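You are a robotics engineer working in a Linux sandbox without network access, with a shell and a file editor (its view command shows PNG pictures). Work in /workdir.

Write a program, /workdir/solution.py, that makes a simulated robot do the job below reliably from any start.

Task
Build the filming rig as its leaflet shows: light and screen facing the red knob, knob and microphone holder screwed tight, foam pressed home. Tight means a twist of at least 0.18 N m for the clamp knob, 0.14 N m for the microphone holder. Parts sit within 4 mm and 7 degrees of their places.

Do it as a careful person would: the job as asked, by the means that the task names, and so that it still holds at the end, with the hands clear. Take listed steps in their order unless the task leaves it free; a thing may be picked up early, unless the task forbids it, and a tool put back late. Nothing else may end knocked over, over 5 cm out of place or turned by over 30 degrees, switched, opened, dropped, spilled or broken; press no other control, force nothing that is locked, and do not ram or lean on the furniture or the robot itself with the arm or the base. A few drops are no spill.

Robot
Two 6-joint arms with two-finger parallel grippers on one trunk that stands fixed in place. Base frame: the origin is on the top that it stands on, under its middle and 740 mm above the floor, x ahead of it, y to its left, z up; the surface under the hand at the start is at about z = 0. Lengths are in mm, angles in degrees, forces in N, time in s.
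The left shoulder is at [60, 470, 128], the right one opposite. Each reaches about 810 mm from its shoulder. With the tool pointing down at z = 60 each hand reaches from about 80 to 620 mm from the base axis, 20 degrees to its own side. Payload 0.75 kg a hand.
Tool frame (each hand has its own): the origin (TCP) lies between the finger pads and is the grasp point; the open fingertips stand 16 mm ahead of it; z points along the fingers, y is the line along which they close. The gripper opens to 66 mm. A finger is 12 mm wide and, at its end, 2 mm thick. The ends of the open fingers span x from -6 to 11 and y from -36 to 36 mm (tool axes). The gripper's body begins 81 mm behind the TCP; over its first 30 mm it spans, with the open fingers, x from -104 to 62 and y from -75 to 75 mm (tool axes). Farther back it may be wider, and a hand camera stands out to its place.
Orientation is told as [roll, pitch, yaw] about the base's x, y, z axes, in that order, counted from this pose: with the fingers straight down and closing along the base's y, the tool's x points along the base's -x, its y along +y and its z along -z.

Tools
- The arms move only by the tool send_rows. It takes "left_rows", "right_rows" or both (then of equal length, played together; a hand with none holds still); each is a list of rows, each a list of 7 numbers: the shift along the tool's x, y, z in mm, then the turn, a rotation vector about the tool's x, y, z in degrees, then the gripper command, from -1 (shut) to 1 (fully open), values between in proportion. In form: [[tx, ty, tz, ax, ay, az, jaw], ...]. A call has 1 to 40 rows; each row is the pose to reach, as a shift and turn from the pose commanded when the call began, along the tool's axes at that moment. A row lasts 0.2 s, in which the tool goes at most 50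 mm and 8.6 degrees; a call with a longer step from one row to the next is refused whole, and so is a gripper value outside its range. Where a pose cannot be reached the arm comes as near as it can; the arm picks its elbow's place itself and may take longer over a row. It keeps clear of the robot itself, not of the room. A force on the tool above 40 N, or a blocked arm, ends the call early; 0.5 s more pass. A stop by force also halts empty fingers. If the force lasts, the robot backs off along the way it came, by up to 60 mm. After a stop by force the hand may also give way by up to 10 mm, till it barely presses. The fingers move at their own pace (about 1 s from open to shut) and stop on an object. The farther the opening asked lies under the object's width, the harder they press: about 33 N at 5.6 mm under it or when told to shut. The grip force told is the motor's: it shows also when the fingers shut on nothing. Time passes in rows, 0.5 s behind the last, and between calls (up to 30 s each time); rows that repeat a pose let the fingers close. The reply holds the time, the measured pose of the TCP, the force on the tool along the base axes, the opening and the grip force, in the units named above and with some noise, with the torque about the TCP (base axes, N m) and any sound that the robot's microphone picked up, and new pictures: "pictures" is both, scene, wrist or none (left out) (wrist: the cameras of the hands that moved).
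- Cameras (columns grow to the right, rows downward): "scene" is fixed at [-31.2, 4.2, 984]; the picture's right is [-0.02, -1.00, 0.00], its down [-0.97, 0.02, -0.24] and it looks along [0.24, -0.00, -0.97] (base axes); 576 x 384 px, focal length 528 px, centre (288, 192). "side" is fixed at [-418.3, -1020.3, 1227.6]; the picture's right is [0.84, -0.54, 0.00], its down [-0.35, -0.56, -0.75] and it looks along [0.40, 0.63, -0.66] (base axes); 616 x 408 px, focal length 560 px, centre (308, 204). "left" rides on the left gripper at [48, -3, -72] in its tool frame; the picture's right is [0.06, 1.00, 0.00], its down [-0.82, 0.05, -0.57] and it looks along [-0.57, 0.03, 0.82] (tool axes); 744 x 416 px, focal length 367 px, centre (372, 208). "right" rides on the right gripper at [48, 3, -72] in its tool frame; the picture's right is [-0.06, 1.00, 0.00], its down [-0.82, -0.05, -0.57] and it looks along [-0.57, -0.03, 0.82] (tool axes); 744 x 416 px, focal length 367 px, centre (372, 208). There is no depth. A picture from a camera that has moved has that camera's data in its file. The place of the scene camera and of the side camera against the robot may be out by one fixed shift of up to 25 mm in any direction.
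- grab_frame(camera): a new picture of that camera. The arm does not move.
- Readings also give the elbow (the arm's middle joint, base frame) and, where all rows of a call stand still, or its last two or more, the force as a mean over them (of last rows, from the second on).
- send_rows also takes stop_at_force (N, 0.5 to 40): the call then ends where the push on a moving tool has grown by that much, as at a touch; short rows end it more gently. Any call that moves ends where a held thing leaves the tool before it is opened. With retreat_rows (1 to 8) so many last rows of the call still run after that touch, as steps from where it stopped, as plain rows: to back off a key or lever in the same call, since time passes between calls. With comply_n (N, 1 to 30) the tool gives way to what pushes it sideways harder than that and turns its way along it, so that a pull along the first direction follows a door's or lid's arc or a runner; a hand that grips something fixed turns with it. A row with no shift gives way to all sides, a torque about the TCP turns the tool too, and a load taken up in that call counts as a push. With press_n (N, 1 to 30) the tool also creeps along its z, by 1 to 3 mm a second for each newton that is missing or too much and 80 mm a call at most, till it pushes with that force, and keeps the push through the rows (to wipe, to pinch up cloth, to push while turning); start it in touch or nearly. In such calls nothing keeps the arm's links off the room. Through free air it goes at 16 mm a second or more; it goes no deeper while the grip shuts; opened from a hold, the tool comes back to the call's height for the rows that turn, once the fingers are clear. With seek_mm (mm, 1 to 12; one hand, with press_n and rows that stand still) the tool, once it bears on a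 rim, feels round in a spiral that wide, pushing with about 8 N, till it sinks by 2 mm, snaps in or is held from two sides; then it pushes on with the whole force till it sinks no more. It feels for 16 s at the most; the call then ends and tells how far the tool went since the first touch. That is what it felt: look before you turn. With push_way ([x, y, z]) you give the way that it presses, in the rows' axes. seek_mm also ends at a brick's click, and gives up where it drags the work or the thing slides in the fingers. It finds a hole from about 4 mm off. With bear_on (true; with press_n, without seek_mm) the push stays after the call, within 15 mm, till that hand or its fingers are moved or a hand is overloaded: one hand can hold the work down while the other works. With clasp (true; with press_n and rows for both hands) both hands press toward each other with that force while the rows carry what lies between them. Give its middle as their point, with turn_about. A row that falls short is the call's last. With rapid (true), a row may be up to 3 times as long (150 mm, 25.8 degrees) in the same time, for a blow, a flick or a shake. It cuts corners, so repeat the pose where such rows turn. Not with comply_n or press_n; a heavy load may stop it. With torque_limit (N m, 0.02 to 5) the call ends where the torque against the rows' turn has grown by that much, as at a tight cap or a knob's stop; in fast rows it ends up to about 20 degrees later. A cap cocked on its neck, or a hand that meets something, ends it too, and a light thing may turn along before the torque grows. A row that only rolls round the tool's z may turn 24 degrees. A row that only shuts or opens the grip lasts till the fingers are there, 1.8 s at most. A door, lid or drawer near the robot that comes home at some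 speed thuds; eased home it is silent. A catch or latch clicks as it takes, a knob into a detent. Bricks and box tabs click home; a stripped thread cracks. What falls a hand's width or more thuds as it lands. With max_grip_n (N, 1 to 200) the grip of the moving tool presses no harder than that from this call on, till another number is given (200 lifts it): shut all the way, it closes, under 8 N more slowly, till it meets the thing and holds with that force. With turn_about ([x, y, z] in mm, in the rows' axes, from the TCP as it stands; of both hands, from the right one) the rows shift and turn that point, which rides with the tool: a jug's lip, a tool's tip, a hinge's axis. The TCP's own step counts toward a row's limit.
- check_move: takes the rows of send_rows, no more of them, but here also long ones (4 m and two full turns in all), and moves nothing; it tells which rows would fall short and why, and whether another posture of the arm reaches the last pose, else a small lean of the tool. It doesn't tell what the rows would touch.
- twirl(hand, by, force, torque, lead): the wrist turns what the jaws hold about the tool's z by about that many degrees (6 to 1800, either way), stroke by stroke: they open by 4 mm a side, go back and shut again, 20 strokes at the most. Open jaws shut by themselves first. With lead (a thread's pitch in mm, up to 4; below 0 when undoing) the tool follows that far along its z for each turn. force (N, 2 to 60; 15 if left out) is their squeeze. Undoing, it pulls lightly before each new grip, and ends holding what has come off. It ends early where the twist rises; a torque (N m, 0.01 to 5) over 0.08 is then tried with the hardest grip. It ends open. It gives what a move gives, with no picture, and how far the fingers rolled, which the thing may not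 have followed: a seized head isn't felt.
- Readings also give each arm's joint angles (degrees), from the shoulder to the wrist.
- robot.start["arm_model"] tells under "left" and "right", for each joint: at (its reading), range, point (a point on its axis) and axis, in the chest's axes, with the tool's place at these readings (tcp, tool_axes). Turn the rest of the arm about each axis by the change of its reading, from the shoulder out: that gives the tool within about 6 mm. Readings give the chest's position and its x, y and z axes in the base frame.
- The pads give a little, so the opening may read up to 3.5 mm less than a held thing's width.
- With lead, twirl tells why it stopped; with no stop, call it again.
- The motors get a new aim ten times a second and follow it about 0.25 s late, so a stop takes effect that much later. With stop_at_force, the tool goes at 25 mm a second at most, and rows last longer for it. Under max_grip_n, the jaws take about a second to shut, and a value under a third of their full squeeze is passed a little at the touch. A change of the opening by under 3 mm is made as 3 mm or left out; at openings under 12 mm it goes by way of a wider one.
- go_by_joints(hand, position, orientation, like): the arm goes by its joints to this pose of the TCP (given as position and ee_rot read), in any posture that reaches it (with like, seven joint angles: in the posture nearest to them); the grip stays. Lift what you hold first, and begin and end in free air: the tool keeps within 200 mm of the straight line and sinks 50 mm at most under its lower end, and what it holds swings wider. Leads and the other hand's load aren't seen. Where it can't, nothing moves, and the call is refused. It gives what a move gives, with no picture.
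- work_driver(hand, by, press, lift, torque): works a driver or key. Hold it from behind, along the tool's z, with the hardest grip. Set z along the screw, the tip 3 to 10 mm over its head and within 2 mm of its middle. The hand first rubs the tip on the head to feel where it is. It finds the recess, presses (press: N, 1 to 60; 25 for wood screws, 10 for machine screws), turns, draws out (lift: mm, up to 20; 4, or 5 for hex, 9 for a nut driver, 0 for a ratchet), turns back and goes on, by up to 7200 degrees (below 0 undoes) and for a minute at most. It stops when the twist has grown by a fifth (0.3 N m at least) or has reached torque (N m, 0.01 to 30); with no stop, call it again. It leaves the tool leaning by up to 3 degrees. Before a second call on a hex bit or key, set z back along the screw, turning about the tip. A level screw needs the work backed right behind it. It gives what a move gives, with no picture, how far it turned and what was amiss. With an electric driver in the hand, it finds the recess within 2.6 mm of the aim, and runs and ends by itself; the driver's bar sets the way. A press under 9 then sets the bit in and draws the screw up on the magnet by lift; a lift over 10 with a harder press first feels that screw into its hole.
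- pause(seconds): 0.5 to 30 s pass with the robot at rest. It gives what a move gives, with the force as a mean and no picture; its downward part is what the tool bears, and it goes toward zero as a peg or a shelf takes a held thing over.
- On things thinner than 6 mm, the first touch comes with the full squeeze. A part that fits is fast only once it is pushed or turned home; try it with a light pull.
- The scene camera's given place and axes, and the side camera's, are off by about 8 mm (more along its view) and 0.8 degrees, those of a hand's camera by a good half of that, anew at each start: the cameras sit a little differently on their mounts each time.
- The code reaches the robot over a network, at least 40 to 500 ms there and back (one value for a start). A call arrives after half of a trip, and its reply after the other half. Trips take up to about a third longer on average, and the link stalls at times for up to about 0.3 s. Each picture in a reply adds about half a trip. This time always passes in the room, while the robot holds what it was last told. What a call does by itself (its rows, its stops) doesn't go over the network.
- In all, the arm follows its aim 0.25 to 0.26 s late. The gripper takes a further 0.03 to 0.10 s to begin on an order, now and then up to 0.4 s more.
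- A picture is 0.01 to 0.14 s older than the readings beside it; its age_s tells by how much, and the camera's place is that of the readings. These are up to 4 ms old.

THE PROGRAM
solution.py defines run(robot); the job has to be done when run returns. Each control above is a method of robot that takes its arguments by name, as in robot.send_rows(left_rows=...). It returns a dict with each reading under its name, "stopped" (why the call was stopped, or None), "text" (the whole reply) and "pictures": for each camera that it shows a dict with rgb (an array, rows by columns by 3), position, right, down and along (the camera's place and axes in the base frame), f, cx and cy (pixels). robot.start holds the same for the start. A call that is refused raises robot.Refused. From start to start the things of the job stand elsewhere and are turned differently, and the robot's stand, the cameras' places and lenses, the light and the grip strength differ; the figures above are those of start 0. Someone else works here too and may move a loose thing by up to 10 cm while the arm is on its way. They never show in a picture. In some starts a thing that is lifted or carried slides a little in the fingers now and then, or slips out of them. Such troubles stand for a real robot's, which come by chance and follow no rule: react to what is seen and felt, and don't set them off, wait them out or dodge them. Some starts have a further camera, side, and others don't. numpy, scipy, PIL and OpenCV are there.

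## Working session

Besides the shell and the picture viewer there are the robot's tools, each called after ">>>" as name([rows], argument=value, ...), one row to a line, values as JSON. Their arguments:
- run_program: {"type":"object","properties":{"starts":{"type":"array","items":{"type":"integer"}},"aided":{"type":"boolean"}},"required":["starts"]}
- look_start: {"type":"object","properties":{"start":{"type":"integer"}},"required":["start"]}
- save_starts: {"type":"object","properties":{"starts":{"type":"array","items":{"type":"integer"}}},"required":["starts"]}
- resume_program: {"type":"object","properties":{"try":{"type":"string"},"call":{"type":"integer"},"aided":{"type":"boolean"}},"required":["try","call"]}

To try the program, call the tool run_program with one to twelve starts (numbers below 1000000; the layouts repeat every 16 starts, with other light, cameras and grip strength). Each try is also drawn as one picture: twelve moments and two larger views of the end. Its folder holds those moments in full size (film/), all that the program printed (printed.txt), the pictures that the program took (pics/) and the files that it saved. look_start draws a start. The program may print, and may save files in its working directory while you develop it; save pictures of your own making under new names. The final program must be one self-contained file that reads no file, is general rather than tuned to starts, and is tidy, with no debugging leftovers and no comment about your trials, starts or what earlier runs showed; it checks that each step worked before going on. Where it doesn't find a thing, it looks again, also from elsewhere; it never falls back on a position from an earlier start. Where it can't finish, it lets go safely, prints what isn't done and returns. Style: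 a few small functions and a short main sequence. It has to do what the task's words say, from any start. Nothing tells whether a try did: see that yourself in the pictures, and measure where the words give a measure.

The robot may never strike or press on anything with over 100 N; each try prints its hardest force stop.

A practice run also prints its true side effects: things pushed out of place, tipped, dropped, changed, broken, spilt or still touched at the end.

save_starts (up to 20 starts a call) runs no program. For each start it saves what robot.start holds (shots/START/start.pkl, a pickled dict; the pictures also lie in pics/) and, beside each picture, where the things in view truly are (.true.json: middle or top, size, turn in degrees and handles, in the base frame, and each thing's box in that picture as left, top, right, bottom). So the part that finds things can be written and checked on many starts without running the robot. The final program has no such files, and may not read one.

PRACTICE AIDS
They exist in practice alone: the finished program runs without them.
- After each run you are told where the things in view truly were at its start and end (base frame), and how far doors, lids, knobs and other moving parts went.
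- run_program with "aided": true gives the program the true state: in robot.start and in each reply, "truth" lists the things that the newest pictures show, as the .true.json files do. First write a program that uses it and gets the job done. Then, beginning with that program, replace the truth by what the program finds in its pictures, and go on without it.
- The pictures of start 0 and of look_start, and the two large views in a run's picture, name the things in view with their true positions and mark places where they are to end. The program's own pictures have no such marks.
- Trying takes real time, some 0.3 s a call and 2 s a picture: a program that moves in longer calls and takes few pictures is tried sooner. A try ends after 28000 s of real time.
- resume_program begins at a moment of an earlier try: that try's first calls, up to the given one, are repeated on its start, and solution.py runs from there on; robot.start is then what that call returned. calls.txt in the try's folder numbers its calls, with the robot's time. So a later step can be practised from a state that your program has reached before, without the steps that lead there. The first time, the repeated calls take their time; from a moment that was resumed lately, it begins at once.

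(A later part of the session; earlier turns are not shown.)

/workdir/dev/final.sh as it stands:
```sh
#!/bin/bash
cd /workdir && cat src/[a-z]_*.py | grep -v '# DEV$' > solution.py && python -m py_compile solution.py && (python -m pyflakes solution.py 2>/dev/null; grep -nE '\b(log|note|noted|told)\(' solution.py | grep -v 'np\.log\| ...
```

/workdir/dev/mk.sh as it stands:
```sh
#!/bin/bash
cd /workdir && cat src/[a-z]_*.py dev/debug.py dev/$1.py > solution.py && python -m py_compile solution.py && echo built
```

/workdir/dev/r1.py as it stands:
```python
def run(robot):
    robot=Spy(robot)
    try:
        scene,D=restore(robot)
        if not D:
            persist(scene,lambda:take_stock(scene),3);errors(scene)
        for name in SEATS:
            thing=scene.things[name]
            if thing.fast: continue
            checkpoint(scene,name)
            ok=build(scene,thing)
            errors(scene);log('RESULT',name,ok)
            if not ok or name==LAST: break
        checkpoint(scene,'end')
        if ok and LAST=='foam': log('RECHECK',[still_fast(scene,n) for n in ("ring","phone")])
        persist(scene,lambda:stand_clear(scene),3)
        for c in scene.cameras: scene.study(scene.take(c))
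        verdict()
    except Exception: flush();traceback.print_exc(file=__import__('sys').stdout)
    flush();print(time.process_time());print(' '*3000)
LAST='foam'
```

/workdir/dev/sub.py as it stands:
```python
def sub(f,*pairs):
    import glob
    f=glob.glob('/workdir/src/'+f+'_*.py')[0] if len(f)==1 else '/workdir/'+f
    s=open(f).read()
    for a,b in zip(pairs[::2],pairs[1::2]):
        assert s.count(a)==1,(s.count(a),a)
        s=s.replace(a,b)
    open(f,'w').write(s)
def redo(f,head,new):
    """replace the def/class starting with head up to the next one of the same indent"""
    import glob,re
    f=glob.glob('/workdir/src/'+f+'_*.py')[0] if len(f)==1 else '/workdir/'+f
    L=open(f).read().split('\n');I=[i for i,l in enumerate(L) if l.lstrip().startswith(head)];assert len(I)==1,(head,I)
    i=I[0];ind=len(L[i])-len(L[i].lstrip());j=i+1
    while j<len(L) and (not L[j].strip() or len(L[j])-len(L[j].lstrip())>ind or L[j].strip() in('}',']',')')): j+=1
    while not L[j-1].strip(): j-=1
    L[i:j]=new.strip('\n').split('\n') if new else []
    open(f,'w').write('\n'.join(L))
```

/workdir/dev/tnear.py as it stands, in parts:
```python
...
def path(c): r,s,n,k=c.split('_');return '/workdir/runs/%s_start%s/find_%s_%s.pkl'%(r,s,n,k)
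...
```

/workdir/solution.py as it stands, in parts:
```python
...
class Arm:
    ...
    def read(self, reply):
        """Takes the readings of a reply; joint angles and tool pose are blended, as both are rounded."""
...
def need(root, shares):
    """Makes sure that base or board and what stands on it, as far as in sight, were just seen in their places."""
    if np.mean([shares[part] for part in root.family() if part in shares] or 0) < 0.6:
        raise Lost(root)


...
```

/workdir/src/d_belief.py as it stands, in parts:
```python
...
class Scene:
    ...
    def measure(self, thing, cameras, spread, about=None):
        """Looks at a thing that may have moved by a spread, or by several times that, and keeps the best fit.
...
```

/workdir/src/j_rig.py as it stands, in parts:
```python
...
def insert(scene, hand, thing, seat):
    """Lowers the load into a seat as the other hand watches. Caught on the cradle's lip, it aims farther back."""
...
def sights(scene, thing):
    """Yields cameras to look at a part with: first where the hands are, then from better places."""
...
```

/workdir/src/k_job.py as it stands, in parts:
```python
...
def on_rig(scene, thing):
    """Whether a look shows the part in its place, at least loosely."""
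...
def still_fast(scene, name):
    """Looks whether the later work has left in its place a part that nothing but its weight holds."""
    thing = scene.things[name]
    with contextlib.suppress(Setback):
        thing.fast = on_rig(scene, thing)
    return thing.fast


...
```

```bash
cd /workdir && grep -H -B4 "inspect post \[ *-\?[2-9]\.\|inspect post \[ *-\?[0-9.]* *-\?[3-9]\." runs/04[0-3]_*/printed.txt runs/03[78]_*/printed.txt | cut -c6-190 | tail -22; python - <<'E'
import sys;sys.path.insert(0,'dev')
from sub import *
sub('k',"""        thing.fast = on_rig(scene, thing)
""","""        shares = (scene.measure(thing, cameras, np.zeros(6)).get(thing, 0) for cameras in sights(scene, thing))
        thing.fast = any(share > 0.8 for share in shares) or on_rig(scene, thing)
""")
E
dev/mk.sh r1
```

```text
040_start100/printed.txt-[386 1112s] lowered [ 0.41  0.46  3.97  0.93 -0.31 -0.16] in hand [-18.28   0.25  82.99 119.59 119.79  14.33]
040_start100/printed.txt-  pic 96 left base 0.98/289 crad 0.98/296 knob 0.98/77 hold 0.96/110 boar 0.91/126 post 0.69/40
040_start100/printed.txt-  pic 97 right base 0.92/167 crad 0.82/154 knob 0.97/53 hold 0.86/120 boar 0.88/206 ring 0.91/193 phon 0.94/43 micr 0.96/25 post 0.96/117
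040_start100/printed.txt-  trials 0.88/0.95 0.92/0.85 0.85/0.95 0.97/0.85 0.85/0.96 0.97/0.85 1.00/0.96
040_start100/printed.txt:[390 1118s] inspect post [-1.37 -3.25 -0.1  -2.17  1.12 -0.2 ] [0.39 0.69 0.44 0.4  0.23 0.51]

040_start23/printed.txt-[399 996s] lowered [-0.05  0.18  5.27  0.93  0.23  0.11] in hand [-21.41  -0.21  85.53 119.92 119.49  15.44]
040_start23/printed.txt-  pic 87 left base 0.97/274 crad 1.00/291 knob 0.98/77 hold 0.94/100 boar 1.00/32 post 0.68/55
040_start23/printed.txt-  pic 88 right base 0.85/231 crad 0.85/172 knob 0.98/51 hold 0.90/94 boar 1.00/101 phon 0.74/14 micr 0.86/72 post 0.94/119
040_start23/printed.txt-  trials 0.79/0.71 0.75/0.86 0.80/0.98 0.99/0.84 0.75/0.96 0.99/0.73 0.98/0.96
040_start23/printed.txt:[403 1002s] inspect post [-3.34  5.5   0.46  3.6   2.59 -0.39] [0.62 1.09 0.4  0.66 0.38 0.58]
built
```

>>> resume_program(try="060_start414", call=593, aided=true)

```text
start 414: the program ran to its end; ended at 1244 s after 1 calls; force stops 0; side effects: none; picture: runs/061_start414/film.png
truly, at the start (base frame, mm): filming rig base middle [210.0, 9.0, 22.0], turned 24.0 degrees; square post middle [400.0, 287.0, 60.0], turned -108.0 degrees; ring light middle [539.0, 293.0, 104.0], turned -108.0 degrees; phone cradle middle [428.0, -241.0, 17.0], turned 143.0 degrees; phone middle [477.0, 314.0, 47.0], turned -108.0 degrees; microphone middle [394.0, 190.0, 15.0], turned -22.0 degrees; clamp knob middle [203.0, -232.0, 13.0], turned 95.0 degrees; microphone holder middle [460.0, 134.0, 14.0], turned 106.0 degrees; foam cover middle [473.0, -68.0, 21.0], turned -136.0 degrees; leaflet middle [627.0, -44.0, 133.0], turned -92.0 degrees; parts board middle [477.0, 314.0, 20.0], turned -108.0 degrees
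truly, at the end (base frame, mm): filming rig base middle [209.0, 9.0, 22.0], turned 24.0 degrees; square post middle [163.0, 41.0, 64.0], turned 24.0 degrees; ring light middle [163.0, 41.0, 175.0], turned 24.0 degrees; phone cradle middle [194.0, -30.0, 33.0], turned 24.0 degrees; phone middle [184.0, -4.0, 57.0], turned 24.0 degrees; microphone middle [293.0, 47.0, 101.0], turned -61.0 degrees; clamp knob middle [203.0, -50.0, 35.0], turned 98.0 degrees; microphone holder middle [293.0, 47.0, 48.0], turned 89.0 degrees; leaflet middle [627.0, -44.0, 133.0], turned -92.0 degrees; parts board middle [476.0, 314.0, 20.0], turned -109.0 degrees
```

>>> resume_program(try="060_start446", call=572, aided=true)

```text
start 446: the program ran to its end; ended at 1207 s after 1 calls; force stops 0; side effects: none; picture: runs/062_start446/film.png
truly, at the start (base frame, mm): filming rig base middle [210.0, 9.0, 22.0], turned 24.0 degrees; square post middle [400.0, 287.0, 60.0], turned -109.0 degrees; ring light middle [539.0, 293.0, 104.0], turned -109.0 degrees; phone cradle middle [428.0, -241.0, 17.0], turned 143.0 degrees; phone middle [477.0, 314.0, 47.0], turned -109.0 degrees; microphone middle [395.0, 190.0, 15.0], turned -22.0 degrees; clamp knob middle [203.0, -232.0, 13.0], turned 95.0 degrees; microphone holder middle [460.0, 134.0, 14.0], turned 106.0 degrees; foam cover middle [473.0, -68.0, 21.0], turned -136.0 degrees; leaflet middle [627.0, -45.0, 133.0], turned -92.0 degrees; parts board middle [477.0, 314.0, 20.0], turned -109.0 degrees
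truly, at the end (base frame, mm): filming rig base middle [210.0, 10.0, 22.0], turned 24.0 degrees; square post middle [163.0, 41.0, 64.0], turned 24.0 degrees; ring light middle [163.0, 41.0, 175.0], turned 24.0 degrees; phone cradle middle [193.0, -29.0, 33.0], turned 24.0 degrees; phone middle [184.0, -3.0, 57.0], turned 24.0 degrees; microphone middle [294.0, 47.0, 101.0], turned -43.0 degrees; clamp knob middle [203.0, -50.0, 35.0], turned 50.0 degrees; microphone holder middle [294.0, 47.0, 48.0], turned 84.0 degrees; foam cover middle [294.0, 47.0, 139.0], turned -111.0 degrees; leaflet middle [627.0, -45.0, 133.0], turned -92.0 degrees; parts board middle [474.0, 315.0, 20.0], turned -108.0 degrees
```

```bash
cd /workdir && head -12 runs/061_start414/printed.txt | cut -c1-200; for s in 100 23; do awk '/CHECKPOINT post/,/RESULT post/' runs/040_start$s/printed.txt | grep "plan\|inspect\|lowered\|SETB\|RESULT\|hover" | cut -c1-150; done
```

```text
[593 1243s] RESTORED /workdir/runs/060_start414/ck_593.pkl end
[594 1244s] CHECKPOINT end
Traceback (most recent call last):
  File "solution.py", line 2275, in run
    if ok and LAST=='foam': log('RECHECK',[still_fast(scene,n) for n in ("ring","phone")])
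       ^^
UnboundLocalError: cannot access local variable 'ok' where it is not associated with a value
1.280649487
                                                                                                                                                                                                        
[347 1025s] plan post 25 39 [1.5] 1.54
[364 1074s] hover [-2.24 -0.17 70.31  2.51  0.66  1.16] in hand [-18.82   0.31  82.51 119.48 119.37  14.81]
[368 1083s] hover [ 0.21  0.1  33.23  0.08 -0.34 -0.24] in hand [-18.86   0.23  82.72 119.45 119.49  14.76]
[386 1112s] lowered [ 0.41  0.46  3.97  0.93 -0.31 -0.16] in hand [-18.28   0.25  82.99 119.59 119.79  14.33]
[390 1118s] inspect post [-1.37 -3.25 -0.1  -2.17  1.12 -0.2 ] [0.39 0.69 0.44 0.4  0.23 0.51]
[390 1118s] plan post 38 39 [1.2] 1.19
[409 1180s] hover [ 2.48 -0.69 51.61 -0.04 -0.41  0.28] in hand [   2.06    1.43   86.94  127.05 -127.11    1.92]
[412 1186s] hover [ 0.29  0.12 35.55 -0.16 -0.38 -0.28] in hand [   2.06    1.24   86.98  127.37 -126.96    1.74]
[428 1212s] lowered [ 0.37 -0.98 -0.24 -0.78 -0.42  0.07] in hand [   3.1     0.95   87.23  127.1  -126.83    0.83]
[432 1219s] inspect post [ 0.57 -0.14 -0.   -0.27  0.   -0.08] [0.29 0.69 0.47 0.38 0.16 0.4 ]
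[432 1219s] RESULT post True
[359 917s] plan post 27 36 [1.4] 1.44
[374 956s] hover [-3.13 -2.25 60.04  1.44  0.19  1.04] in hand [-21.95  -0.2   85.62 119.69 119.39  15.67]
[381 971s] hover [ 0.54  0.33 34.42  0.42  0.15  0.15] in hand [-21.93  -0.2   85.95 119.77 119.45  15.55]
[399 996s] lowered [-0.05  0.18  5.27  0.93  0.23  0.11] in hand [-21.41  -0.21  85.53 119.92 119.49  15.44]
[403 1002s] inspect post [-3.34  5.5   0.46  3.6   2.59 -0.39] [0.62 1.09 0.4  0.66 0.38 0.58]
[407 1014s] inspect post [-0.22  1.43  0.16  0.94  0.43 -0.32] [0.36 0.78 0.68 0.49 0.23 0.48]
[407 1014s] RESULT post True
```

```bash
cd /workdir && sed -i 's/^    robot=Spy(robot)$/    robot=Spy(robot);ok=True/' dev/r1.py && rm -f runs/06[12]_*/ck_* && dev/mk.sh r1
```

```text
built
```

>>> resume_program(try="060_start414", call=593, aided=true)

```text
start 414: the program ran to its end; ended at 1252 s after 9 calls; force stops 0; side effects: none; picture: runs/063_start414/film.png
truly, at the start (base frame, mm): filming rig base middle [210.0, 9.0, 22.0], turned 24.0 degrees; square post middle [400.0, 287.0, 60.0], turned -108.0 degrees; ring light middle [539.0, 293.0, 104.0], turned -108.0 degrees; phone cradle middle [428.0, -241.0, 17.0], turned 143.0 degrees; phone middle [477.0, 314.0, 47.0], turned -108.0 degrees; microphone middle [394.0, 190.0, 15.0], turned -22.0 degrees; clamp knob middle [203.0, -232.0, 13.0], turned 95.0 degrees; microphone holder middle [460.0, 134.0, 14.0], turned 106.0 degrees; foam cover middle [473.0, -68.0, 21.0], turned -136.0 degrees; leaflet middle [627.0, -44.0, 133.0], turned -92.0 degrees; parts board middle [477.0, 314.0, 20.0], turned -108.0 degrees
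truly, at the end (base frame, mm): filming rig base middle [209.0, 9.0, 22.0], turned 24.0 degrees; square post middle [163.0, 41.0, 64.0], turned 24.0 degrees; ring light middle [163.0, 41.0, 175.0], turned 24.0 degrees; phone cradle middle [194.0, -30.0, 33.0], turned 24.0 degrees; phone middle [184.0, -4.0, 57.0], turned 24.0 degrees; microphone middle [293.0, 47.0, 101.0], turned -61.0 degrees; clamp knob middle [203.0, -50.0, 35.0], turned 98.0 degrees; microphone holder middle [293.0, 47.0, 48.0], turned 89.0 degrees; foam cover middle [293.0, 47.0, 139.0], turned -109.0 degrees; parts board middle [476.0, 314.0, 20.0], turned -109.0 degrees
```

>>> resume_program(try="060_start446", call=572, aided=true)

```text
start 446: the program ran to its end; ended at 1216 s after 9 calls; force stops 0; side effects: none; picture: runs/064_start446/film.png
truly, at the start (base frame, mm): filming rig base middle [210.0, 9.0, 22.0], turned 24.0 degrees; square post middle [400.0, 287.0, 60.0], turned -109.0 degrees; ring light middle [539.0, 293.0, 104.0], turned -109.0 degrees; phone cradle middle [428.0, -241.0, 17.0], turned 143.0 degrees; phone middle [477.0, 314.0, 47.0], turned -109.0 degrees; microphone middle [395.0, 190.0, 15.0], turned -22.0 degrees; clamp knob middle [203.0, -232.0, 13.0], turned 95.0 degrees; microphone holder middle [460.0, 134.0, 14.0], turned 106.0 degrees; foam cover middle [473.0, -68.0, 21.0], turned -136.0 degrees; leaflet middle [627.0, -45.0, 133.0], turned -92.0 degrees; parts board middle [477.0, 314.0, 20.0], turned -109.0 degrees
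truly, at the end (base frame, mm): filming rig base middle [210.0, 10.0, 22.0], turned 24.0 degrees; square post middle [163.0, 41.0, 64.0], turned 24.0 degrees; ring light middle [163.0, 41.0, 175.0], turned 24.0 degrees; phone cradle middle [193.0, -29.0, 33.0], turned 24.0 degrees; phone middle [184.0, -3.0, 57.0], turned 24.0 degrees; microphone middle [294.0, 47.0, 101.0], turned -43.0 degrees; clamp knob middle [203.0, -50.0, 35.0], turned 50.0 degrees; microphone holder middle [294.0, 47.0, 48.0], turned 84.0 degrees; foam cover middle [294.0, 47.0, 139.0], turned -111.0 degrees; parts board middle [474.0, 315.0, 20.0], turned -108.0 degrees
```

```bash
cd /workdir && for d in runs/063_* runs/064_*; do head -12 $d/printed.txt | cut -c1-170; done
```

```text
[593 1243s] RESTORED /workdir/runs/060_start414/ck_593.pkl end
[594 1244s] CHECKPOINT end
  pic 144 left base 1.00/66 hold 0.90/20 foam 1.00/106 boar 1.00/31 ring 1.00/20
  pic 145 right base 0.99/89 crad 0.95/83 knob 0.89/32 hold 0.94/43 phon 0.90/67 boar 1.00/19 ring 1.00/15
  pic 146 left base 1.00/66 hold 0.95/20 ring 1.00/20 foam 1.00/106 boar 1.00/33
  pic 147 right base 0.97/89 crad 0.93/83 knob 0.97/33 hold 0.94/43 ring 1.00/15 boar 1.00/19 phon 0.90/67
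  trials 0.90 0.90 0.90 0.90 0.90 0.90 0.90 0.90
[598 1244s] RECHECK [True, True]
  pic 148 scene base 1.00/98 crad 0.97/94 knob 1.00/20 ring 0.99/119 phon 0.74/34 foam 1.00/18 boar 0.91/227
  pic 149 side base 0.99/127 crad 0.93/29 knob 0.94/21 hold 1.00/38 ring 0.97/246 phon 0.99/38 foam 1.00/27 boar 0.97/102
[602 1252s] VERDICT crad [0. 0. 0.] t0 y0 knob [1. 1. 0.] t0 y0 hold [0. 1. 0.] t0 y0 post [1. 0. 0.] t0 y0 ring [1. 0. 1.] t0 y0 phon [ 2. -1.  0.] t0 y0 micr [0. 1. 1.]
1.283009063
[572 1206s] RESTORED /workdir/runs/060_start446/ck_572.pkl end
[573 1207s] CHECKPOINT end
  pic 154 left base 1.00/74 hold 0.80/21 foam 0.99/105 boar 0.94/89 ring 0.77/83
  pic 155 right base 0.88/90 crad 0.97/79 knob 0.97/33 hold 0.89/44 phon 0.80/67 micr 0.94/14 boar 1.00/30 ring 0.91/33
  trials 0.77/0.92 0.96/0.77 0.77/0.92 0.96/0.77 0.77/0.92 0.96/0.77 0.77/0.92 0.96/0.77
  pic 156 left base 1.00/76 hold 0.75/21 ring 0.76/83 foam 0.99/105 boar 0.96/84
  pic 157 right base 0.90/90 crad 0.98/80 knob 0.97/33 hold 0.89/44 ring 0.94/33 micr 1.00/14 boar 1.00/30 phon 0.79/67
  trials 0.82 0.82 0.82 0.82 0.82 0.82 0.82 0.82
[577 1207s] RECHECK [True, True]
  pic 158 scene base 1.00/106 crad 1.00/22 knob 1.00/18 ring 0.99/136 phon 0.92/25 foam 1.00/20 boar 0.94/206
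  pic 159 side hold 0.25/17 foam 1.00/27 boar 0.85/342
[581 1215s] VERDICT crad [-1.  1.  0.] t0 y0 knob [-1.  0.  0.] t0 y0 hold [0. 0. 0.] t0 y0 post [ 0. -1.  0.] t0 y0 ring [ 0. -1.  1.] t0 y0 phon [ 1. -1.  0.] t0 y0 mic
```

```bash
cd /workdir && dev/final.sh && awk 'length>120' solution.py && cp solution.py final_v4.py && rm -rf src_bak8 && cp -r src src_bak8
```

```text
2138 solution.py
0
```

>>> run_program(starts=[511,512,513,514,515,516,517,518])

```text
start 511: the program ran to its end; ended at 1396 s after 616 calls; force stops 0; side effects: none; picture: runs/065_start511/film.png
truly, at the start (base frame, mm): filming rig base middle [271.0, -26.0, 22.0], turned 175.0 degrees; square post middle [195.0, 182.0, 60.0], turned -110.0 degrees; ring light middle [334.0, 183.0, 104.0], turned -110.0 degrees; phone cradle middle [424.0, -405.0, 17.0], turned -110.0 degrees; phone middle [273.0, 206.0, 47.0], turned -110.0 degrees; microphone middle [212.0, 104.0, 45.0], turned -145.0 degrees; clamp knob middle [402.0, -206.0, 13.0], turned 122.0 degrees; microphone holder middle [358.0, -285.0, 14.0], turned 58.0 degrees; foam cover middle [293.0, -189.0, 21.0], turned 103.0 degrees; parts board middle [273.0, 206.0, 20.0], turned -110.0 degrees; leaflet middle [626.0, -193.0, 133.0], turned -92.0 degrees
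truly, at the end (base frame, mm): filming rig base middle [270.0, -26.0, 22.0], turned 175.0 degrees; square post middle [296.0, -77.0, 64.0], turned 175.0 degrees; ring light middle [295.0, -77.0, 175.0], turned 175.0 degrees; phone cradle middle [303.0, 1.0, 33.0], turned 174.0 degrees; phone middle [300.0, -28.0, 57.0], turned 174.0 degrees; microphone middle [179.0, -17.0, 101.0], turned -45.0 degrees; clamp knob middle [305.0, 23.0, 35.0], turned 156.0 degrees; microphone holder middle [179.0, -17.0, 48.0], turned -30.0 degrees; foam cover middle [179.0, -17.0, 139.0], turned -19.0 degrees; parts board middle [272.0, 205.0, 20.0], turned -111.0 degrees; label feeder middle [260.0, 808.0, 38.0], turned -90.0 degrees
The rig is built.

start 512: the program ran to its end; ended at 1218 s after 611 calls; force stops 0; side effects: none; picture: runs/065_start512/film.png
truly, at the start (base frame, mm): filming rig base middle [272.0, -69.0, 22.0], turned 179.0 degrees; square post middle [181.0, 113.0, 60.0], turned -56.0 degrees; ring light middle [261.0, 227.0, 104.0], turned -56.0 degrees; phone cradle middle [43.0, -121.0, 17.0], turned -34.0 degrees; phone middle [208.0, 191.0, 47.0], turned -56.0 degrees; microphone middle [277.0, 94.0, 45.0], turned -21.0 degrees; clamp knob middle [281.0, -249.0, 13.0], turned 106.0 degrees; microphone holder middle [147.0, -244.0, 14.0], turned -112.0 degrees; foam cover middle [369.0, -291.0, 21.0], turned -9.0 degrees; leaflet middle [525.0, -94.0, 133.0], turned -89.0 degrees; parts board middle [208.0, 191.0, 20.0], turned -56.0 degrees
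truly, at the end (base frame, mm): filming rig base middle [272.0, -69.0, 22.0], turned 179.0 degrees; square post middle [301.0, -117.0, 64.0], turned -91.0 degrees; ring light middle [300.0, -117.0, 175.0], turned 179.0 degrees; phone cradle middle [301.0, -40.0, 33.0], turned 179.0 degrees; phone middle [301.0, -68.0, 57.0], turned 179.0 degrees; microphone middle [179.0, -68.0, 101.0], turned -82.0 degrees; clamp knob middle [302.0, -17.0, 35.0], turned -127.0 degrees; microphone holder middle [180.0, -68.0, 48.0], turned -56.0 degrees; foam cover middle [179.0, -68.0, 139.0], turned 132.0 degrees; parts board middle [208.0, 191.0, 20.0], turned -56.0 degrees
The rig is built.

start 513: the program ran to its end; ended at 1268 s after 618 calls; force stops 0; side effects: none; picture: runs/065_start513/film.png
truly, at the start (base frame, mm): filming rig base middle [328.0, -37.0, 22.0], turned -80.0 degrees; square post middle [304.0, 176.0, 60.0], turned -90.0 degrees; ring light middle [434.0, 226.0, 104.0], turned -90.0 degrees; phone cradle middle [214.0, -368.0, 17.0], turned -113.0 degrees; phone middle [369.0, 226.0, 47.0], turned -90.0 degrees; microphone middle [211.0, 200.0, 45.0], turned -52.0 degrees; clamp knob middle [478.0, -185.0, 13.0], turned -105.0 degrees; microphone holder middle [309.0, -279.0, 14.0], turned 2.0 degrees; foam cover middle [173.0, -195.0, 21.0], turned 72.0 degrees; parts board middle [369.0, 226.0, 20.0], turned -90.0 degrees; leaflet middle [616.0, -215.0, 133.0], turned -89.0 degrees
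truly, at the end (base frame, mm): filming rig base middle [328.0, -37.0, 22.0], turned -80.0 degrees; square post middle [370.0, 1.0, 64.0], turned -170.0 degrees; ring light middle [370.0, 1.0, 175.0], turned -80.0 degrees; phone cradle middle [294.0, -12.0, 33.0], turned -80.0 degrees; phone middle [322.0, -6.0, 57.0], turned -81.0 degrees; microphone middle [345.0, -128.0, 101.0], turned 12.0 degrees; clamp knob middle [272.0, -17.0, 35.0], turned -101.0 degrees; microphone holder middle [345.0, -128.0, 48.0], turned -70.0 degrees; foam cover middle [345.0, -128.0, 139.0], turned 18.0 degrees; parts board middle [369.0, 226.0, 20.0], turned -90.0 degrees; label feeder middle [260.0, 808.0, 38.0], turned -90.0 degrees
The rig is built.

start 514: the program ran to its end; ended at 1220 s after 610 calls; force stops 0; side effects: none; picture: runs/065_start514/film.png
truly, at the start (base frame, mm): filming rig base middle [212.0, -42.0, 22.0], turned -2.0 degrees; square post middle [261.0, 107.0, 60.0], turned -83.0 degrees; ring light middle [384.0, 172.0, 104.0], turned -83.0 degrees; phone cradle middle [439.0, -15.0, 17.0], turned -10.0 degrees; phone middle [320.0, 164.0, 47.0], turned -83.0 degrees; microphone middle [198.0, 269.0, 45.0], turned 75.0 degrees; clamp knob middle [402.0, -123.0, 13.0], turned 176.0 degrees; microphone holder middle [423.0, -282.0, 14.0], turned 118.0 degrees; foam cover middle [246.0, -198.0, 21.0], turned 3.0 degrees; parts board middle [320.0, 164.0, 20.0], turned -83.0 degrees; leaflet middle [618.0, -152.0, 133.0], turned -88.0 degrees
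truly, at the end (base frame, mm): filming rig base middle [213.0, -42.0, 22.0], turned -1.0 degrees; square post middle [184.0, 6.0, 64.0], turned -91.0 degrees; ring light middle [184.0, 6.0, 175.0], turned -1.0 degrees; phone cradle middle [182.0, -71.0, 33.0], turned -1.0 degrees; phone middle [185.0, -43.0, 57.0], turned -1.0 degrees; microphone middle [305.0, -45.0, 101.0], turned -88.0 degrees; clamp knob middle [181.0, -94.0, 35.0], turned -175.0 degrees; microphone holder middle [305.0, -45.0, 48.0], turned -61.0 degrees; foam cover middle [305.0, -45.0, 139.0], turned -61.0 degrees
The rig is built.

start 515: the program ran to its end; ended at 1304 s after 636 calls; force stops 0; side effects: none; picture: runs/065_start515/film.png
truly, at the start (base frame, mm): filming rig base middle [375.0, -47.0, 22.0], turned 92.0 degrees; square post middle [391.0, 168.0, 60.0], turned -72.0 degrees; ring light middle [499.0, 256.0, 104.0], turned -72.0 degrees; phone cradle middle [299.0, -250.0, 17.0], turned -154.0 degrees; phone middle [437.0, 236.0, 47.0], turned -72.0 degrees; microphone middle [202.0, 245.0, 45.0], turned 104.0 degrees; clamp knob middle [109.0, -232.0, 13.0], turned 163.0 degrees; microphone holder middle [244.0, 61.0, 14.0], turned 54.0 degrees; foam cover middle [391.0, -248.0, 21.0], turned -143.0 degrees; parts board middle [437.0, 236.0, 20.0], turned -72.0 degrees; leaflet middle [628.0, -158.0, 133.0], turned -89.0 degrees
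truly, at the end (base frame, mm): filming rig base middle [376.0, -47.0, 22.0], turned 92.0 degrees; square post middle [329.0, -79.0, 64.0], turned -178.0 degrees; ring light middle [329.0, -78.0, 175.0], turned 92.0 degrees; phone cradle middle [405.0, -76.0, 33.0], turned 92.0 degrees; phone middle [377.0, -78.0, 57.0], turned 93.0 degrees; microphone middle [372.0, 45.0, 101.0], turned -59.0 degrees; clamp knob middle [429.0, -75.0, 35.0], turned -96.0 degrees; microphone holder middle [372.0, 45.0, 48.0], turned -175.0 degrees; foam cover middle [372.0, 45.0, 139.0], turned 92.0 degrees; parts board middle [438.0, 236.0, 20.0], turned -72.0 degrees
The rig is built.

start 516: the program ran to its end; ended at 1396 s after 640 calls; force stops 0; side effects: none; picture: runs/065_start516/film.png
truly, at the start (base frame, mm): filming rig base middle [328.0, 12.0, 22.0], turned -179.0 degrees; square post middle [380.0, 169.0, 60.0], turned -88.0 degrees; ring light middle [509.0, 223.0, 104.0], turned -88.0 degrees; phone cradle middle [239.0, -199.0, 17.0], turned -128.0 degrees; phone middle [444.0, 221.0, 47.0], turned -88.0 degrees; microphone middle [223.0, 194.0, 45.0], turned 148.0 degrees; clamp knob middle [319.0, -350.0, 13.0], turned 63.0 degrees; microphone holder middle [380.0, -164.0, 14.0], turned 93.0 degrees; foam cover middle [426.0, -287.0, 21.0], turned 131.0 degrees; parts board middle [444.0, 221.0, 20.0], turned -88.0 degrees; leaflet middle [612.0, -156.0, 133.0], turned -96.0 degrees
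truly, at the end (base frame, mm): filming rig base middle [328.0, 12.0, 22.0], turned -180.0 degrees; square post middle [358.0, -36.0, 64.0], turned -180.0 degrees; ring light middle [358.0, -36.0, 175.0], turned 180.0 degrees; phone cradle middle [358.0, 42.0, 33.0], turned -180.0 degrees; phone middle [361.0, 13.0, 57.0], turned -180.0 degrees; microphone middle [236.0, 12.0, 101.0], turned 118.0 degrees; clamp knob middle [357.0, 65.0, 35.0], turned -62.0 degrees; microphone holder middle [236.0, 12.0, 48.0], turned -56.0 degrees; foam cover middle [236.0, 12.0, 139.0], turned -77.0 degrees; label feeder middle [260.0, 808.0, 38.0], turned -90.0 degrees; parts board middle [437.0, 221.0, 20.0], turned -88.0 degrees
The rig is built.

start 517: the program ran to its end; ended at 1342 s after 596 calls; force stops 0; side effects: none; picture: runs/065_start517/film.png
truly, at the start (base frame, mm): filming rig base middle [244.0, -46.0, 22.0], turned -17.0 degrees; square post middle [395.0, 157.0, 60.0], turned -76.0 degrees; ring light middle [510.0, 236.0, 104.0], turned -76.0 degrees; phone cradle middle [335.0, -429.0, 17.0], turned 73.0 degrees; phone middle [446.0, 220.0, 47.0], turned -76.0 degrees; microphone middle [209.0, 176.0, 45.0], turned -174.0 degrees; clamp knob middle [199.0, -340.0, 13.0], turned -170.0 degrees; microphone holder middle [445.0, -130.0, 14.0], turned 45.0 degrees; foam cover middle [431.0, -383.0, 21.0], turned -78.0 degrees; leaflet middle [618.0, -175.0, 133.0], turned -90.0 degrees; parts board middle [446.0, 220.0, 20.0], turned -76.0 degrees
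truly, at the end (base frame, mm): filming rig base middle [245.0, -46.0, 22.0], turned -16.0 degrees; square post middle [229.0, 8.0, 64.0], turned -107.0 degrees; ring light middle [229.0, 8.0, 175.0], turned -17.0 degrees; phone cradle middle [208.0, -66.0, 33.0], turned -17.0 degrees; phone middle [217.0, -39.0, 57.0], turned -17.0 degrees; microphone middle [333.0, -72.0, 101.0], turned -90.0 degrees; clamp knob middle [201.0, -87.0, 35.0], turned 115.0 degrees; microphone holder middle [333.0, -72.0, 48.0], turned -69.0 degrees; foam cover middle [333.0, -72.0, 139.0], turned -114.0 degrees; label feeder middle [260.0, 808.0, 38.0], turned -90.0 degrees; parts board middle [446.0, 220.0, 20.0], turned -76.0 degrees
The rig is built.

start 518: the program ran to its end; ended at 1428 s after 562 calls; force stops 0; side effects: none; picture: runs/065_start518/film.png
truly, at the start (base frame, mm): filming rig base middle [188.0, -101.0, 22.0], turned -64.0 degrees; square post middle [385.0, 166.0, 60.0], turned -61.0 degrees; ring light middle [475.0, 272.0, 104.0], turned -61.0 degrees; phone cradle middle [456.0, 30.0, 17.0], turned 57.0 degrees; phone middle [418.0, 241.0, 47.0], turned -61.0 degrees; microphone middle [244.0, 254.0, 45.0], turned 5.0 degrees; clamp knob middle [326.0, -414.0, 13.0], turned 54.0 degrees; microphone holder middle [392.0, -71.0, 14.0], turned 97.0 degrees; foam cover middle [196.0, -296.0, 21.0], turned 85.0 degrees; parts board middle [418.0, 241.0, 20.0], turned -61.0 degrees; leaflet middle [628.0, -160.0, 133.0], turned -87.0 degrees
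truly, at the end (base frame, mm): filming rig base middle [189.0, -101.0, 22.0], turned -64.0 degrees; square post middle [219.0, -54.0, 64.0], turned -154.0 degrees; ring light middle [220.0, -53.0, 175.0], turned -64.0 degrees; phone cradle middle [149.0, -87.0, 33.0], turned -64.0 degrees; phone middle [175.0, -73.0, 57.0], turned -64.0 degrees; microphone middle [230.0, -184.0, 101.0], turned 61.0 degrees; clamp knob middle [129.0, -97.0, 35.0], turned 170.0 degrees; microphone holder middle [229.0, -184.0, 48.0], turned 169.0 degrees; foam cover middle [230.0, -184.0, 139.0], turned -110.0 degrees; parts board middle [418.0, 241.0, 20.0], turned -61.0 degrees; label feeder middle [260.0, 808.0, 38.0], turned -90.0 degrees
The rig is built.
```

>>> run_program(starts=[519,520,521,522,523,524,525,526])

```text
start 519: the program ran to its end; ended at 1350 s after 650 calls; force stops 0; side effects: none; picture: runs/066_start519/film.png
truly, at the start (base frame, mm): filming rig base middle [234.0, -31.0, 22.0], turned 176.0 degrees; square post middle [364.0, 168.0, 60.0], turned -69.0 degrees; ring light middle [468.0, 260.0, 104.0], turned -69.0 degrees; phone cradle middle [305.0, -421.0, 17.0], turned 46.0 degrees; phone middle [407.0, 237.0, 47.0], turned -69.0 degrees; microphone middle [229.0, 204.0, 45.0], turned 3.0 degrees; clamp knob middle [108.0, -256.0, 13.0], turned 178.0 degrees; microphone holder middle [385.0, -171.0, 14.0], turned -50.0 degrees; foam cover middle [415.0, -313.0, 21.0], turned -145.0 degrees; parts board middle [407.0, 237.0, 20.0], turned -69.0 degrees; leaflet middle [601.0, -126.0, 133.0], turned -92.0 degrees
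truly, at the end (base frame, mm): filming rig base middle [234.0, -30.0, 22.0], turned 176.0 degrees; square post middle [260.0, -81.0, 64.0], turned 175.0 degrees; ring light middle [261.0, -80.0, 175.0], turned 175.0 degrees; phone cradle middle [265.0, -4.0, 33.0], turned 176.0 degrees; phone middle [265.0, -32.0, 57.0], turned 176.0 degrees; microphone middle [143.0, -24.0, 101.0], turned -121.0 degrees; clamp knob middle [268.0, 19.0, 35.0], turned -59.0 degrees; microphone holder middle [142.0, -24.0, 48.0], turned -61.0 degrees; foam cover middle [143.0, -24.0, 139.0], turned -75.0 degrees; parts board middle [396.0, 236.0, 20.0], turned -67.0 degrees; label feeder middle [260.0, 808.0, 38.0], turned -90.0 degrees
The rig is built.

start 520: the program ran to its end; ended at 1729 s after 883 calls; force stops 0; side effects: none; picture: runs/066_start520/film.png
truly, at the start (base frame, mm): filming rig base middle [211.0, -48.0, 22.0], turned 9.0 degrees; square post middle [218.0, 136.0, 60.0], turned -94.0 degrees; ring light middle [351.0, 177.0, 104.0], turned -94.0 degrees; phone cradle middle [146.0, -277.0, 17.0], turned -56.0 degrees; phone middle [287.0, 181.0, 47.0], turned -94.0 degrees; microphone middle [147.0, 112.0, 45.0], turned -156.0 degrees; clamp knob middle [366.0, -392.0, 13.0], turned -177.0 degrees; microphone holder middle [262.0, -262.0, 14.0], turned 103.0 degrees; foam cover middle [326.0, -269.0, 21.0], turned -4.0 degrees; parts board middle [287.0, 181.0, 20.0], turned -94.0 degrees; leaflet middle [528.0, -139.0, 133.0], turned -89.0 degrees
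truly, at the end (base frame, mm): filming rig base middle [211.0, -49.0, 22.0], turned 8.0 degrees; square post middle [175.0, -6.0, 64.0], turned -82.0 degrees; ring light middle [175.0, -7.0, 175.0], turned 8.0 degrees; phone cradle middle [186.0, -83.0, 33.0], turned 8.0 degrees; phone middle [182.0, -55.0, 57.0], turned 9.0 degrees; microphone middle [303.0, -36.0, 101.0], turned -133.0 degrees; clamp knob middle [189.0, -105.0, 35.0], turned 87.0 degrees; microphone holder middle [302.0, -36.0, 48.0], turned 67.0 degrees; foam cover middle [303.0, -36.0, 139.0], turned 80.0 degrees; parts board middle [284.0, 182.0, 20.0], turned -94.0 degrees
The rig is built.

start 521: the program ran to its end; ended at 1471 s after 727 calls; force stops 0; side effects: none; picture: runs/066_start521/film.png
truly, at the start (base frame, mm): filming rig base middle [352.0, -18.0, 22.0], turned -96.0 degrees; square post middle [384.0, 221.0, 60.0], turned -105.0 degrees; ring light middle [523.0, 236.0, 104.0], turned -105.0 degrees; phone cradle middle [180.0, -127.0, 17.0], turned -162.0 degrees; phone middle [460.0, 253.0, 47.0], turned -105.0 degrees; microphone middle [511.0, 70.0, 45.0], turned 65.0 degrees; clamp knob middle [281.0, -371.0, 13.0], turned 63.0 degrees; microphone holder middle [308.0, -427.0, 14.0], turned 179.0 degrees; foam cover middle [375.0, -250.0, 21.0], turned -118.0 degrees; parts board middle [460.0, 253.0, 20.0], turned -105.0 degrees; leaflet middle [608.0, -236.0, 133.0], turned -86.0 degrees
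truly, at the end (base frame, mm): filming rig base middle [352.0, -18.0, 22.0], turned -96.0 degrees; square post middle [403.0, 6.0, 64.0], turned -96.0 degrees; ring light middle [402.0, 6.0, 175.0], turned -96.0 degrees; phone cradle middle [326.0, 15.0, 33.0], turned -96.0 degrees; phone middle [353.0, 10.0, 57.0], turned -96.0 degrees; microphone middle [342.0, -109.0, 101.0], turned 133.0 degrees; clamp knob middle [303.0, 17.0, 35.0], turned -69.0 degrees; microphone holder middle [342.0, -109.0, 48.0], turned -172.0 degrees; foam cover middle [342.0, -109.0, 139.0], turned -142.0 degrees; label feeder middle [260.0, 808.0, 38.0], turned -90.0 degrees; parts board middle [460.0, 253.0, 20.0], turned -105.0 degrees
Setback: the left hand stopped in row 7 (left hand): the held thing left the tool; the commanded pose is now the measured one.
Setback: the left hand stopped in row 8 (left hand): the held thing left the tool; the commanded pose is now the measured one.
The rig is built.

start 522: the program ran to its end; ended at 1450 s after 617 calls; force stops 0; side effects: none; picture: runs/066_start522/film.png
truly, at the start (base frame, mm): filming rig base middle [288.0, -129.0, 22.0], turned -31.0 degrees; square post middle [279.0, 87.0, 60.0], turned -61.0 degrees; ring light middle [369.0, 193.0, 104.0], turned -61.0 degrees; phone cradle middle [276.0, -388.0, 17.0], turned -66.0 degrees; phone middle [312.0, 162.0, 47.0], turned -61.0 degrees; microphone middle [532.0, 236.0, 45.0], turned 21.0 degrees; clamp knob middle [473.0, -86.0, 13.0], turned -141.0 degrees; microphone holder middle [365.0, -473.0, 14.0], turned 65.0 degrees; foam cover middle [433.0, -310.0, 21.0], turned -63.0 degrees; parts board middle [312.0, 162.0, 20.0], turned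 -61.0 degrees; leaflet middle [631.0, -183.0, 133.0], turned -89.0 degrees
truly, at the end (base frame, mm): filming rig base middle [287.0, -129.0, 22.0], turned -31.0 degrees; square post middle [287.0, -72.0, 64.0], turned -121.0 degrees; ring light middle [286.0, -72.0, 175.0], turned -31.0 degrees; phone cradle middle [246.0, -138.0, 33.0], turned -31.0 degrees; phone middle [260.0, -113.0, 57.0], turned -31.0 degrees; microphone middle [366.0, -177.0, 101.0], turned 141.0 degrees; clamp knob middle [235.0, -158.0, 35.0], turned -64.0 degrees; microphone holder middle [366.0, -177.0, 48.0], turned 156.0 degrees; foam cover middle [366.0, -177.0, 139.0], turned -125.0 degrees; label feeder middle [260.0, 808.0, 38.0], turned -90.0 degrees
The rig is built.

start 523: the program ran to its end; ended at 1361 s after 672 calls; force stops 0; side effects: none; picture: runs/066_start523/film.png
truly, at the start (base frame, mm): filming rig base middle [270.0, -80.0, 22.0], turned 18.0 degrees; square post middle [358.0, 242.0, 60.0], turned -123.0 degrees; ring light middle [495.0, 213.0, 104.0], turned -123.0 degrees; phone cradle middle [216.0, -286.0, 17.0], turned -36.0 degrees; phone middle [440.0, 248.0, 47.0], turned -123.0 degrees; microphone middle [212.0, 200.0, 45.0], turned 35.0 degrees; clamp knob middle [428.0, -313.0, 13.0], turned 176.0 degrees; microphone holder middle [336.0, -268.0, 14.0], turned 25.0 degrees; foam cover middle [417.0, -249.0, 21.0], turned -103.0 degrees; parts board middle [440.0, 248.0, 20.0], turned -123.0 degrees; leaflet middle [585.0, -289.0, 133.0], turned -93.0 degrees
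truly, at the end (base frame, mm): filming rig base middle [271.0, -80.0, 22.0], turned 19.0 degrees; square post middle [226.0, -44.0, 64.0], turned -162.0 degrees; ring light middle [226.0, -44.0, 175.0], turned 18.0 degrees; phone cradle middle [251.0, -117.0, 33.0], turned 19.0 degrees; phone middle [242.0, -90.0, 57.0], turned 19.0 degrees; microphone middle [358.0, -50.0, 101.0], turned -93.0 degrees; clamp knob middle [259.0, -139.0, 35.0], turned 46.0 degrees; microphone holder middle [358.0, -50.0, 48.0], turned -64.0 degrees; foam cover middle [358.0, -50.0, 139.0], turned -97.0 degrees; parts board middle [440.0, 249.0, 20.0], turned -123.0 degrees; leaflet middle [585.0, -289.0, 133.0], turned -93.0 degrees; label feeder middle [260.0, 808.0, 38.0], turned -90.0 degrees
Setback: the foam isn't where it was.
The rig is built.

start 524: the program ran to its end; ended at 1232 s after 598 calls; force stops 0; side effects: none; picture: runs/066_start524/film.png
truly, at the start (base frame, mm): filming rig base middle [212.0, 21.0, 22.0], turned 79.0 degrees; square post middle [372.0, 209.0, 60.0], turned -105.0 degrees; ring light middle [511.0, 224.0, 104.0], turned -105.0 degrees; phone cradle middle [284.0, -207.0, 17.0], turned 74.0 degrees; phone middle [448.0, 241.0, 47.0], turned -105.0 degrees; microphone middle [402.0, 88.0, 45.0], turned -99.0 degrees; clamp knob middle [170.0, -260.0, 13.0], turned 158.0 degrees; microphone holder middle [386.0, -228.0, 14.0], turned -1.0 degrees; foam cover middle [123.0, -198.0, 21.0], turned -80.0 degrees; leaflet middle [560.0, -131.0, 133.0], turned -86.0 degrees; parts board middle [448.0, 241.0, 20.0], turned -105.0 degrees
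truly, at the end (base frame, mm): filming rig base middle [212.0, 21.0, 22.0], turned 78.0 degrees; square post middle [159.0, 2.0, 64.0], turned -11.0 degrees; ring light middle [160.0, 1.0, 175.0], turned 79.0 degrees; phone cradle middle [235.0, -14.0, 33.0], turned 78.0 degrees; phone middle [207.0, -9.0, 57.0], turned 79.0 degrees; microphone middle [230.0, 111.0, 101.0], turned -125.0 degrees; clamp knob middle [257.0, -19.0, 35.0], turned 108.0 degrees; microphone holder middle [230.0, 111.0, 48.0], turned -138.0 degrees; foam cover middle [230.0, 111.0, 139.0], turned 55.0 degrees; parts board middle [448.0, 241.0, 20.0], turned -105.0 degrees
The rig is built.

start 525: the program ran to its end; ended at 1410 s after 623 calls; force stops 0; side effects: none; picture: runs/066_start525/film.png
truly, at the start (base frame, mm): filming rig base middle [233.0, -62.0, 22.0], turned 91.0 degrees; square post middle [97.0, 180.0, 60.0], turned -94.0 degrees; ring light middle [231.0, 221.0, 104.0], turned -94.0 degrees; phone cradle middle [180.0, -275.0, 17.0], turned -19.0 degrees; phone middle [166.0, 225.0, 47.0], turned -94.0 degrees; microphone middle [58.0, 117.0, 45.0], turned -148.0 degrees; clamp knob middle [261.0, -232.0, 13.0], turned 56.0 degrees; microphone holder middle [39.0, -215.0, 14.0], turned 70.0 degrees; foam cover middle [100.0, -320.0, 21.0], turned 176.0 degrees; leaflet middle [451.0, -204.0, 133.0], turned -96.0 degrees; parts board middle [166.0, 225.0, 20.0], turned -94.0 degrees
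truly, at the end (base frame, mm): filming rig base middle [233.0, -63.0, 22.0], turned 91.0 degrees; square post middle [186.0, -94.0, 64.0], turned -178.0 degrees; ring light middle [186.0, -94.0, 175.0], turned 93.0 degrees; phone cradle middle [262.0, -92.0, 33.0], turned 92.0 degrees; phone middle [235.0, -93.0, 57.0], turned 92.0 degrees; microphone middle [231.0, 29.0, 101.0], turned -131.0 degrees; clamp knob middle [285.0, -92.0, 35.0], turned -8.0 degrees; microphone holder middle [230.0, 29.0, 48.0], turned -148.0 degrees; foam cover middle [231.0, 29.0, 139.0], turned -58.0 degrees; leaflet middle [451.0, -204.0, 133.0], turned -96.0 degrees; parts board middle [166.0, 224.0, 20.0], turned -94.0 degrees
The rig is built.

start 526: the program ran to its end; ended at 1138 s after 549 calls; force stops 0; side effects: none; picture: runs/066_start526/film.png
truly, at the start (base frame, mm): filming rig base middle [210.0, 9.0, 22.0], turned 24.0 degrees; square post middle [400.0, 287.0, 60.0], turned -108.0 degrees; ring light middle [539.0, 293.0, 104.0], turned -108.0 degrees; phone cradle middle [428.0, -241.0, 17.0], turned 143.0 degrees; phone middle [477.0, 314.0, 47.0], turned -108.0 degrees; microphone middle [394.0, 190.0, 15.0], turned -22.0 degrees; clamp knob middle [203.0, -232.0, 13.0], turned 95.0 degrees; microphone holder middle [460.0, 134.0, 14.0], turned 106.0 degrees; foam cover middle [473.0, -68.0, 21.0], turned -136.0 degrees; parts board middle [477.0, 314.0, 20.0], turned -108.0 degrees; leaflet middle [627.0, -44.0, 133.0], turned -92.0 degrees
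truly, at the end (base frame, mm): filming rig base middle [209.0, 10.0, 22.0], turned 24.0 degrees; square post middle [163.0, 42.0, 64.0], turned 24.0 degrees; ring light middle [163.0, 42.0, 175.0], turned 24.0 degrees; phone cradle middle [194.0, -29.0, 33.0], turned 25.0 degrees; phone middle [183.0, -3.0, 57.0], turned 25.0 degrees; microphone middle [294.0, 48.0, 101.0], turned -62.0 degrees; clamp knob middle [203.0, -49.0, 35.0], turned 15.0 degrees; microphone holder middle [293.0, 48.0, 48.0], turned 91.0 degrees; foam cover middle [294.0, 48.0, 139.0], turned -112.0 degrees; parts board middle [475.0, 315.0, 20.0], turned -108.0 degrees
The rig is built.
```

```bash
cd /workdir && cmp solution.py final_v4.py && echo same && wc -l solution.py && python -c "import ast;ast.parse(open('solution.py').read());print('ok')" && grep -nE "open\(|truth|DEV|pickle|imread|imwrite|np\.load|np\.save" solution.py; ls runs | tail -20
```

```text
same
2138 solution.py
ok
062_start446
063_start414
064_start446
065_start511
065_start512
065_start513
065_start514
065_start515
065_start516
065_start517
065_start518
066_start519
066_start520
066_start521
066_start522
066_start523
066_start524
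066_start525
066_start526
x009_start1
```

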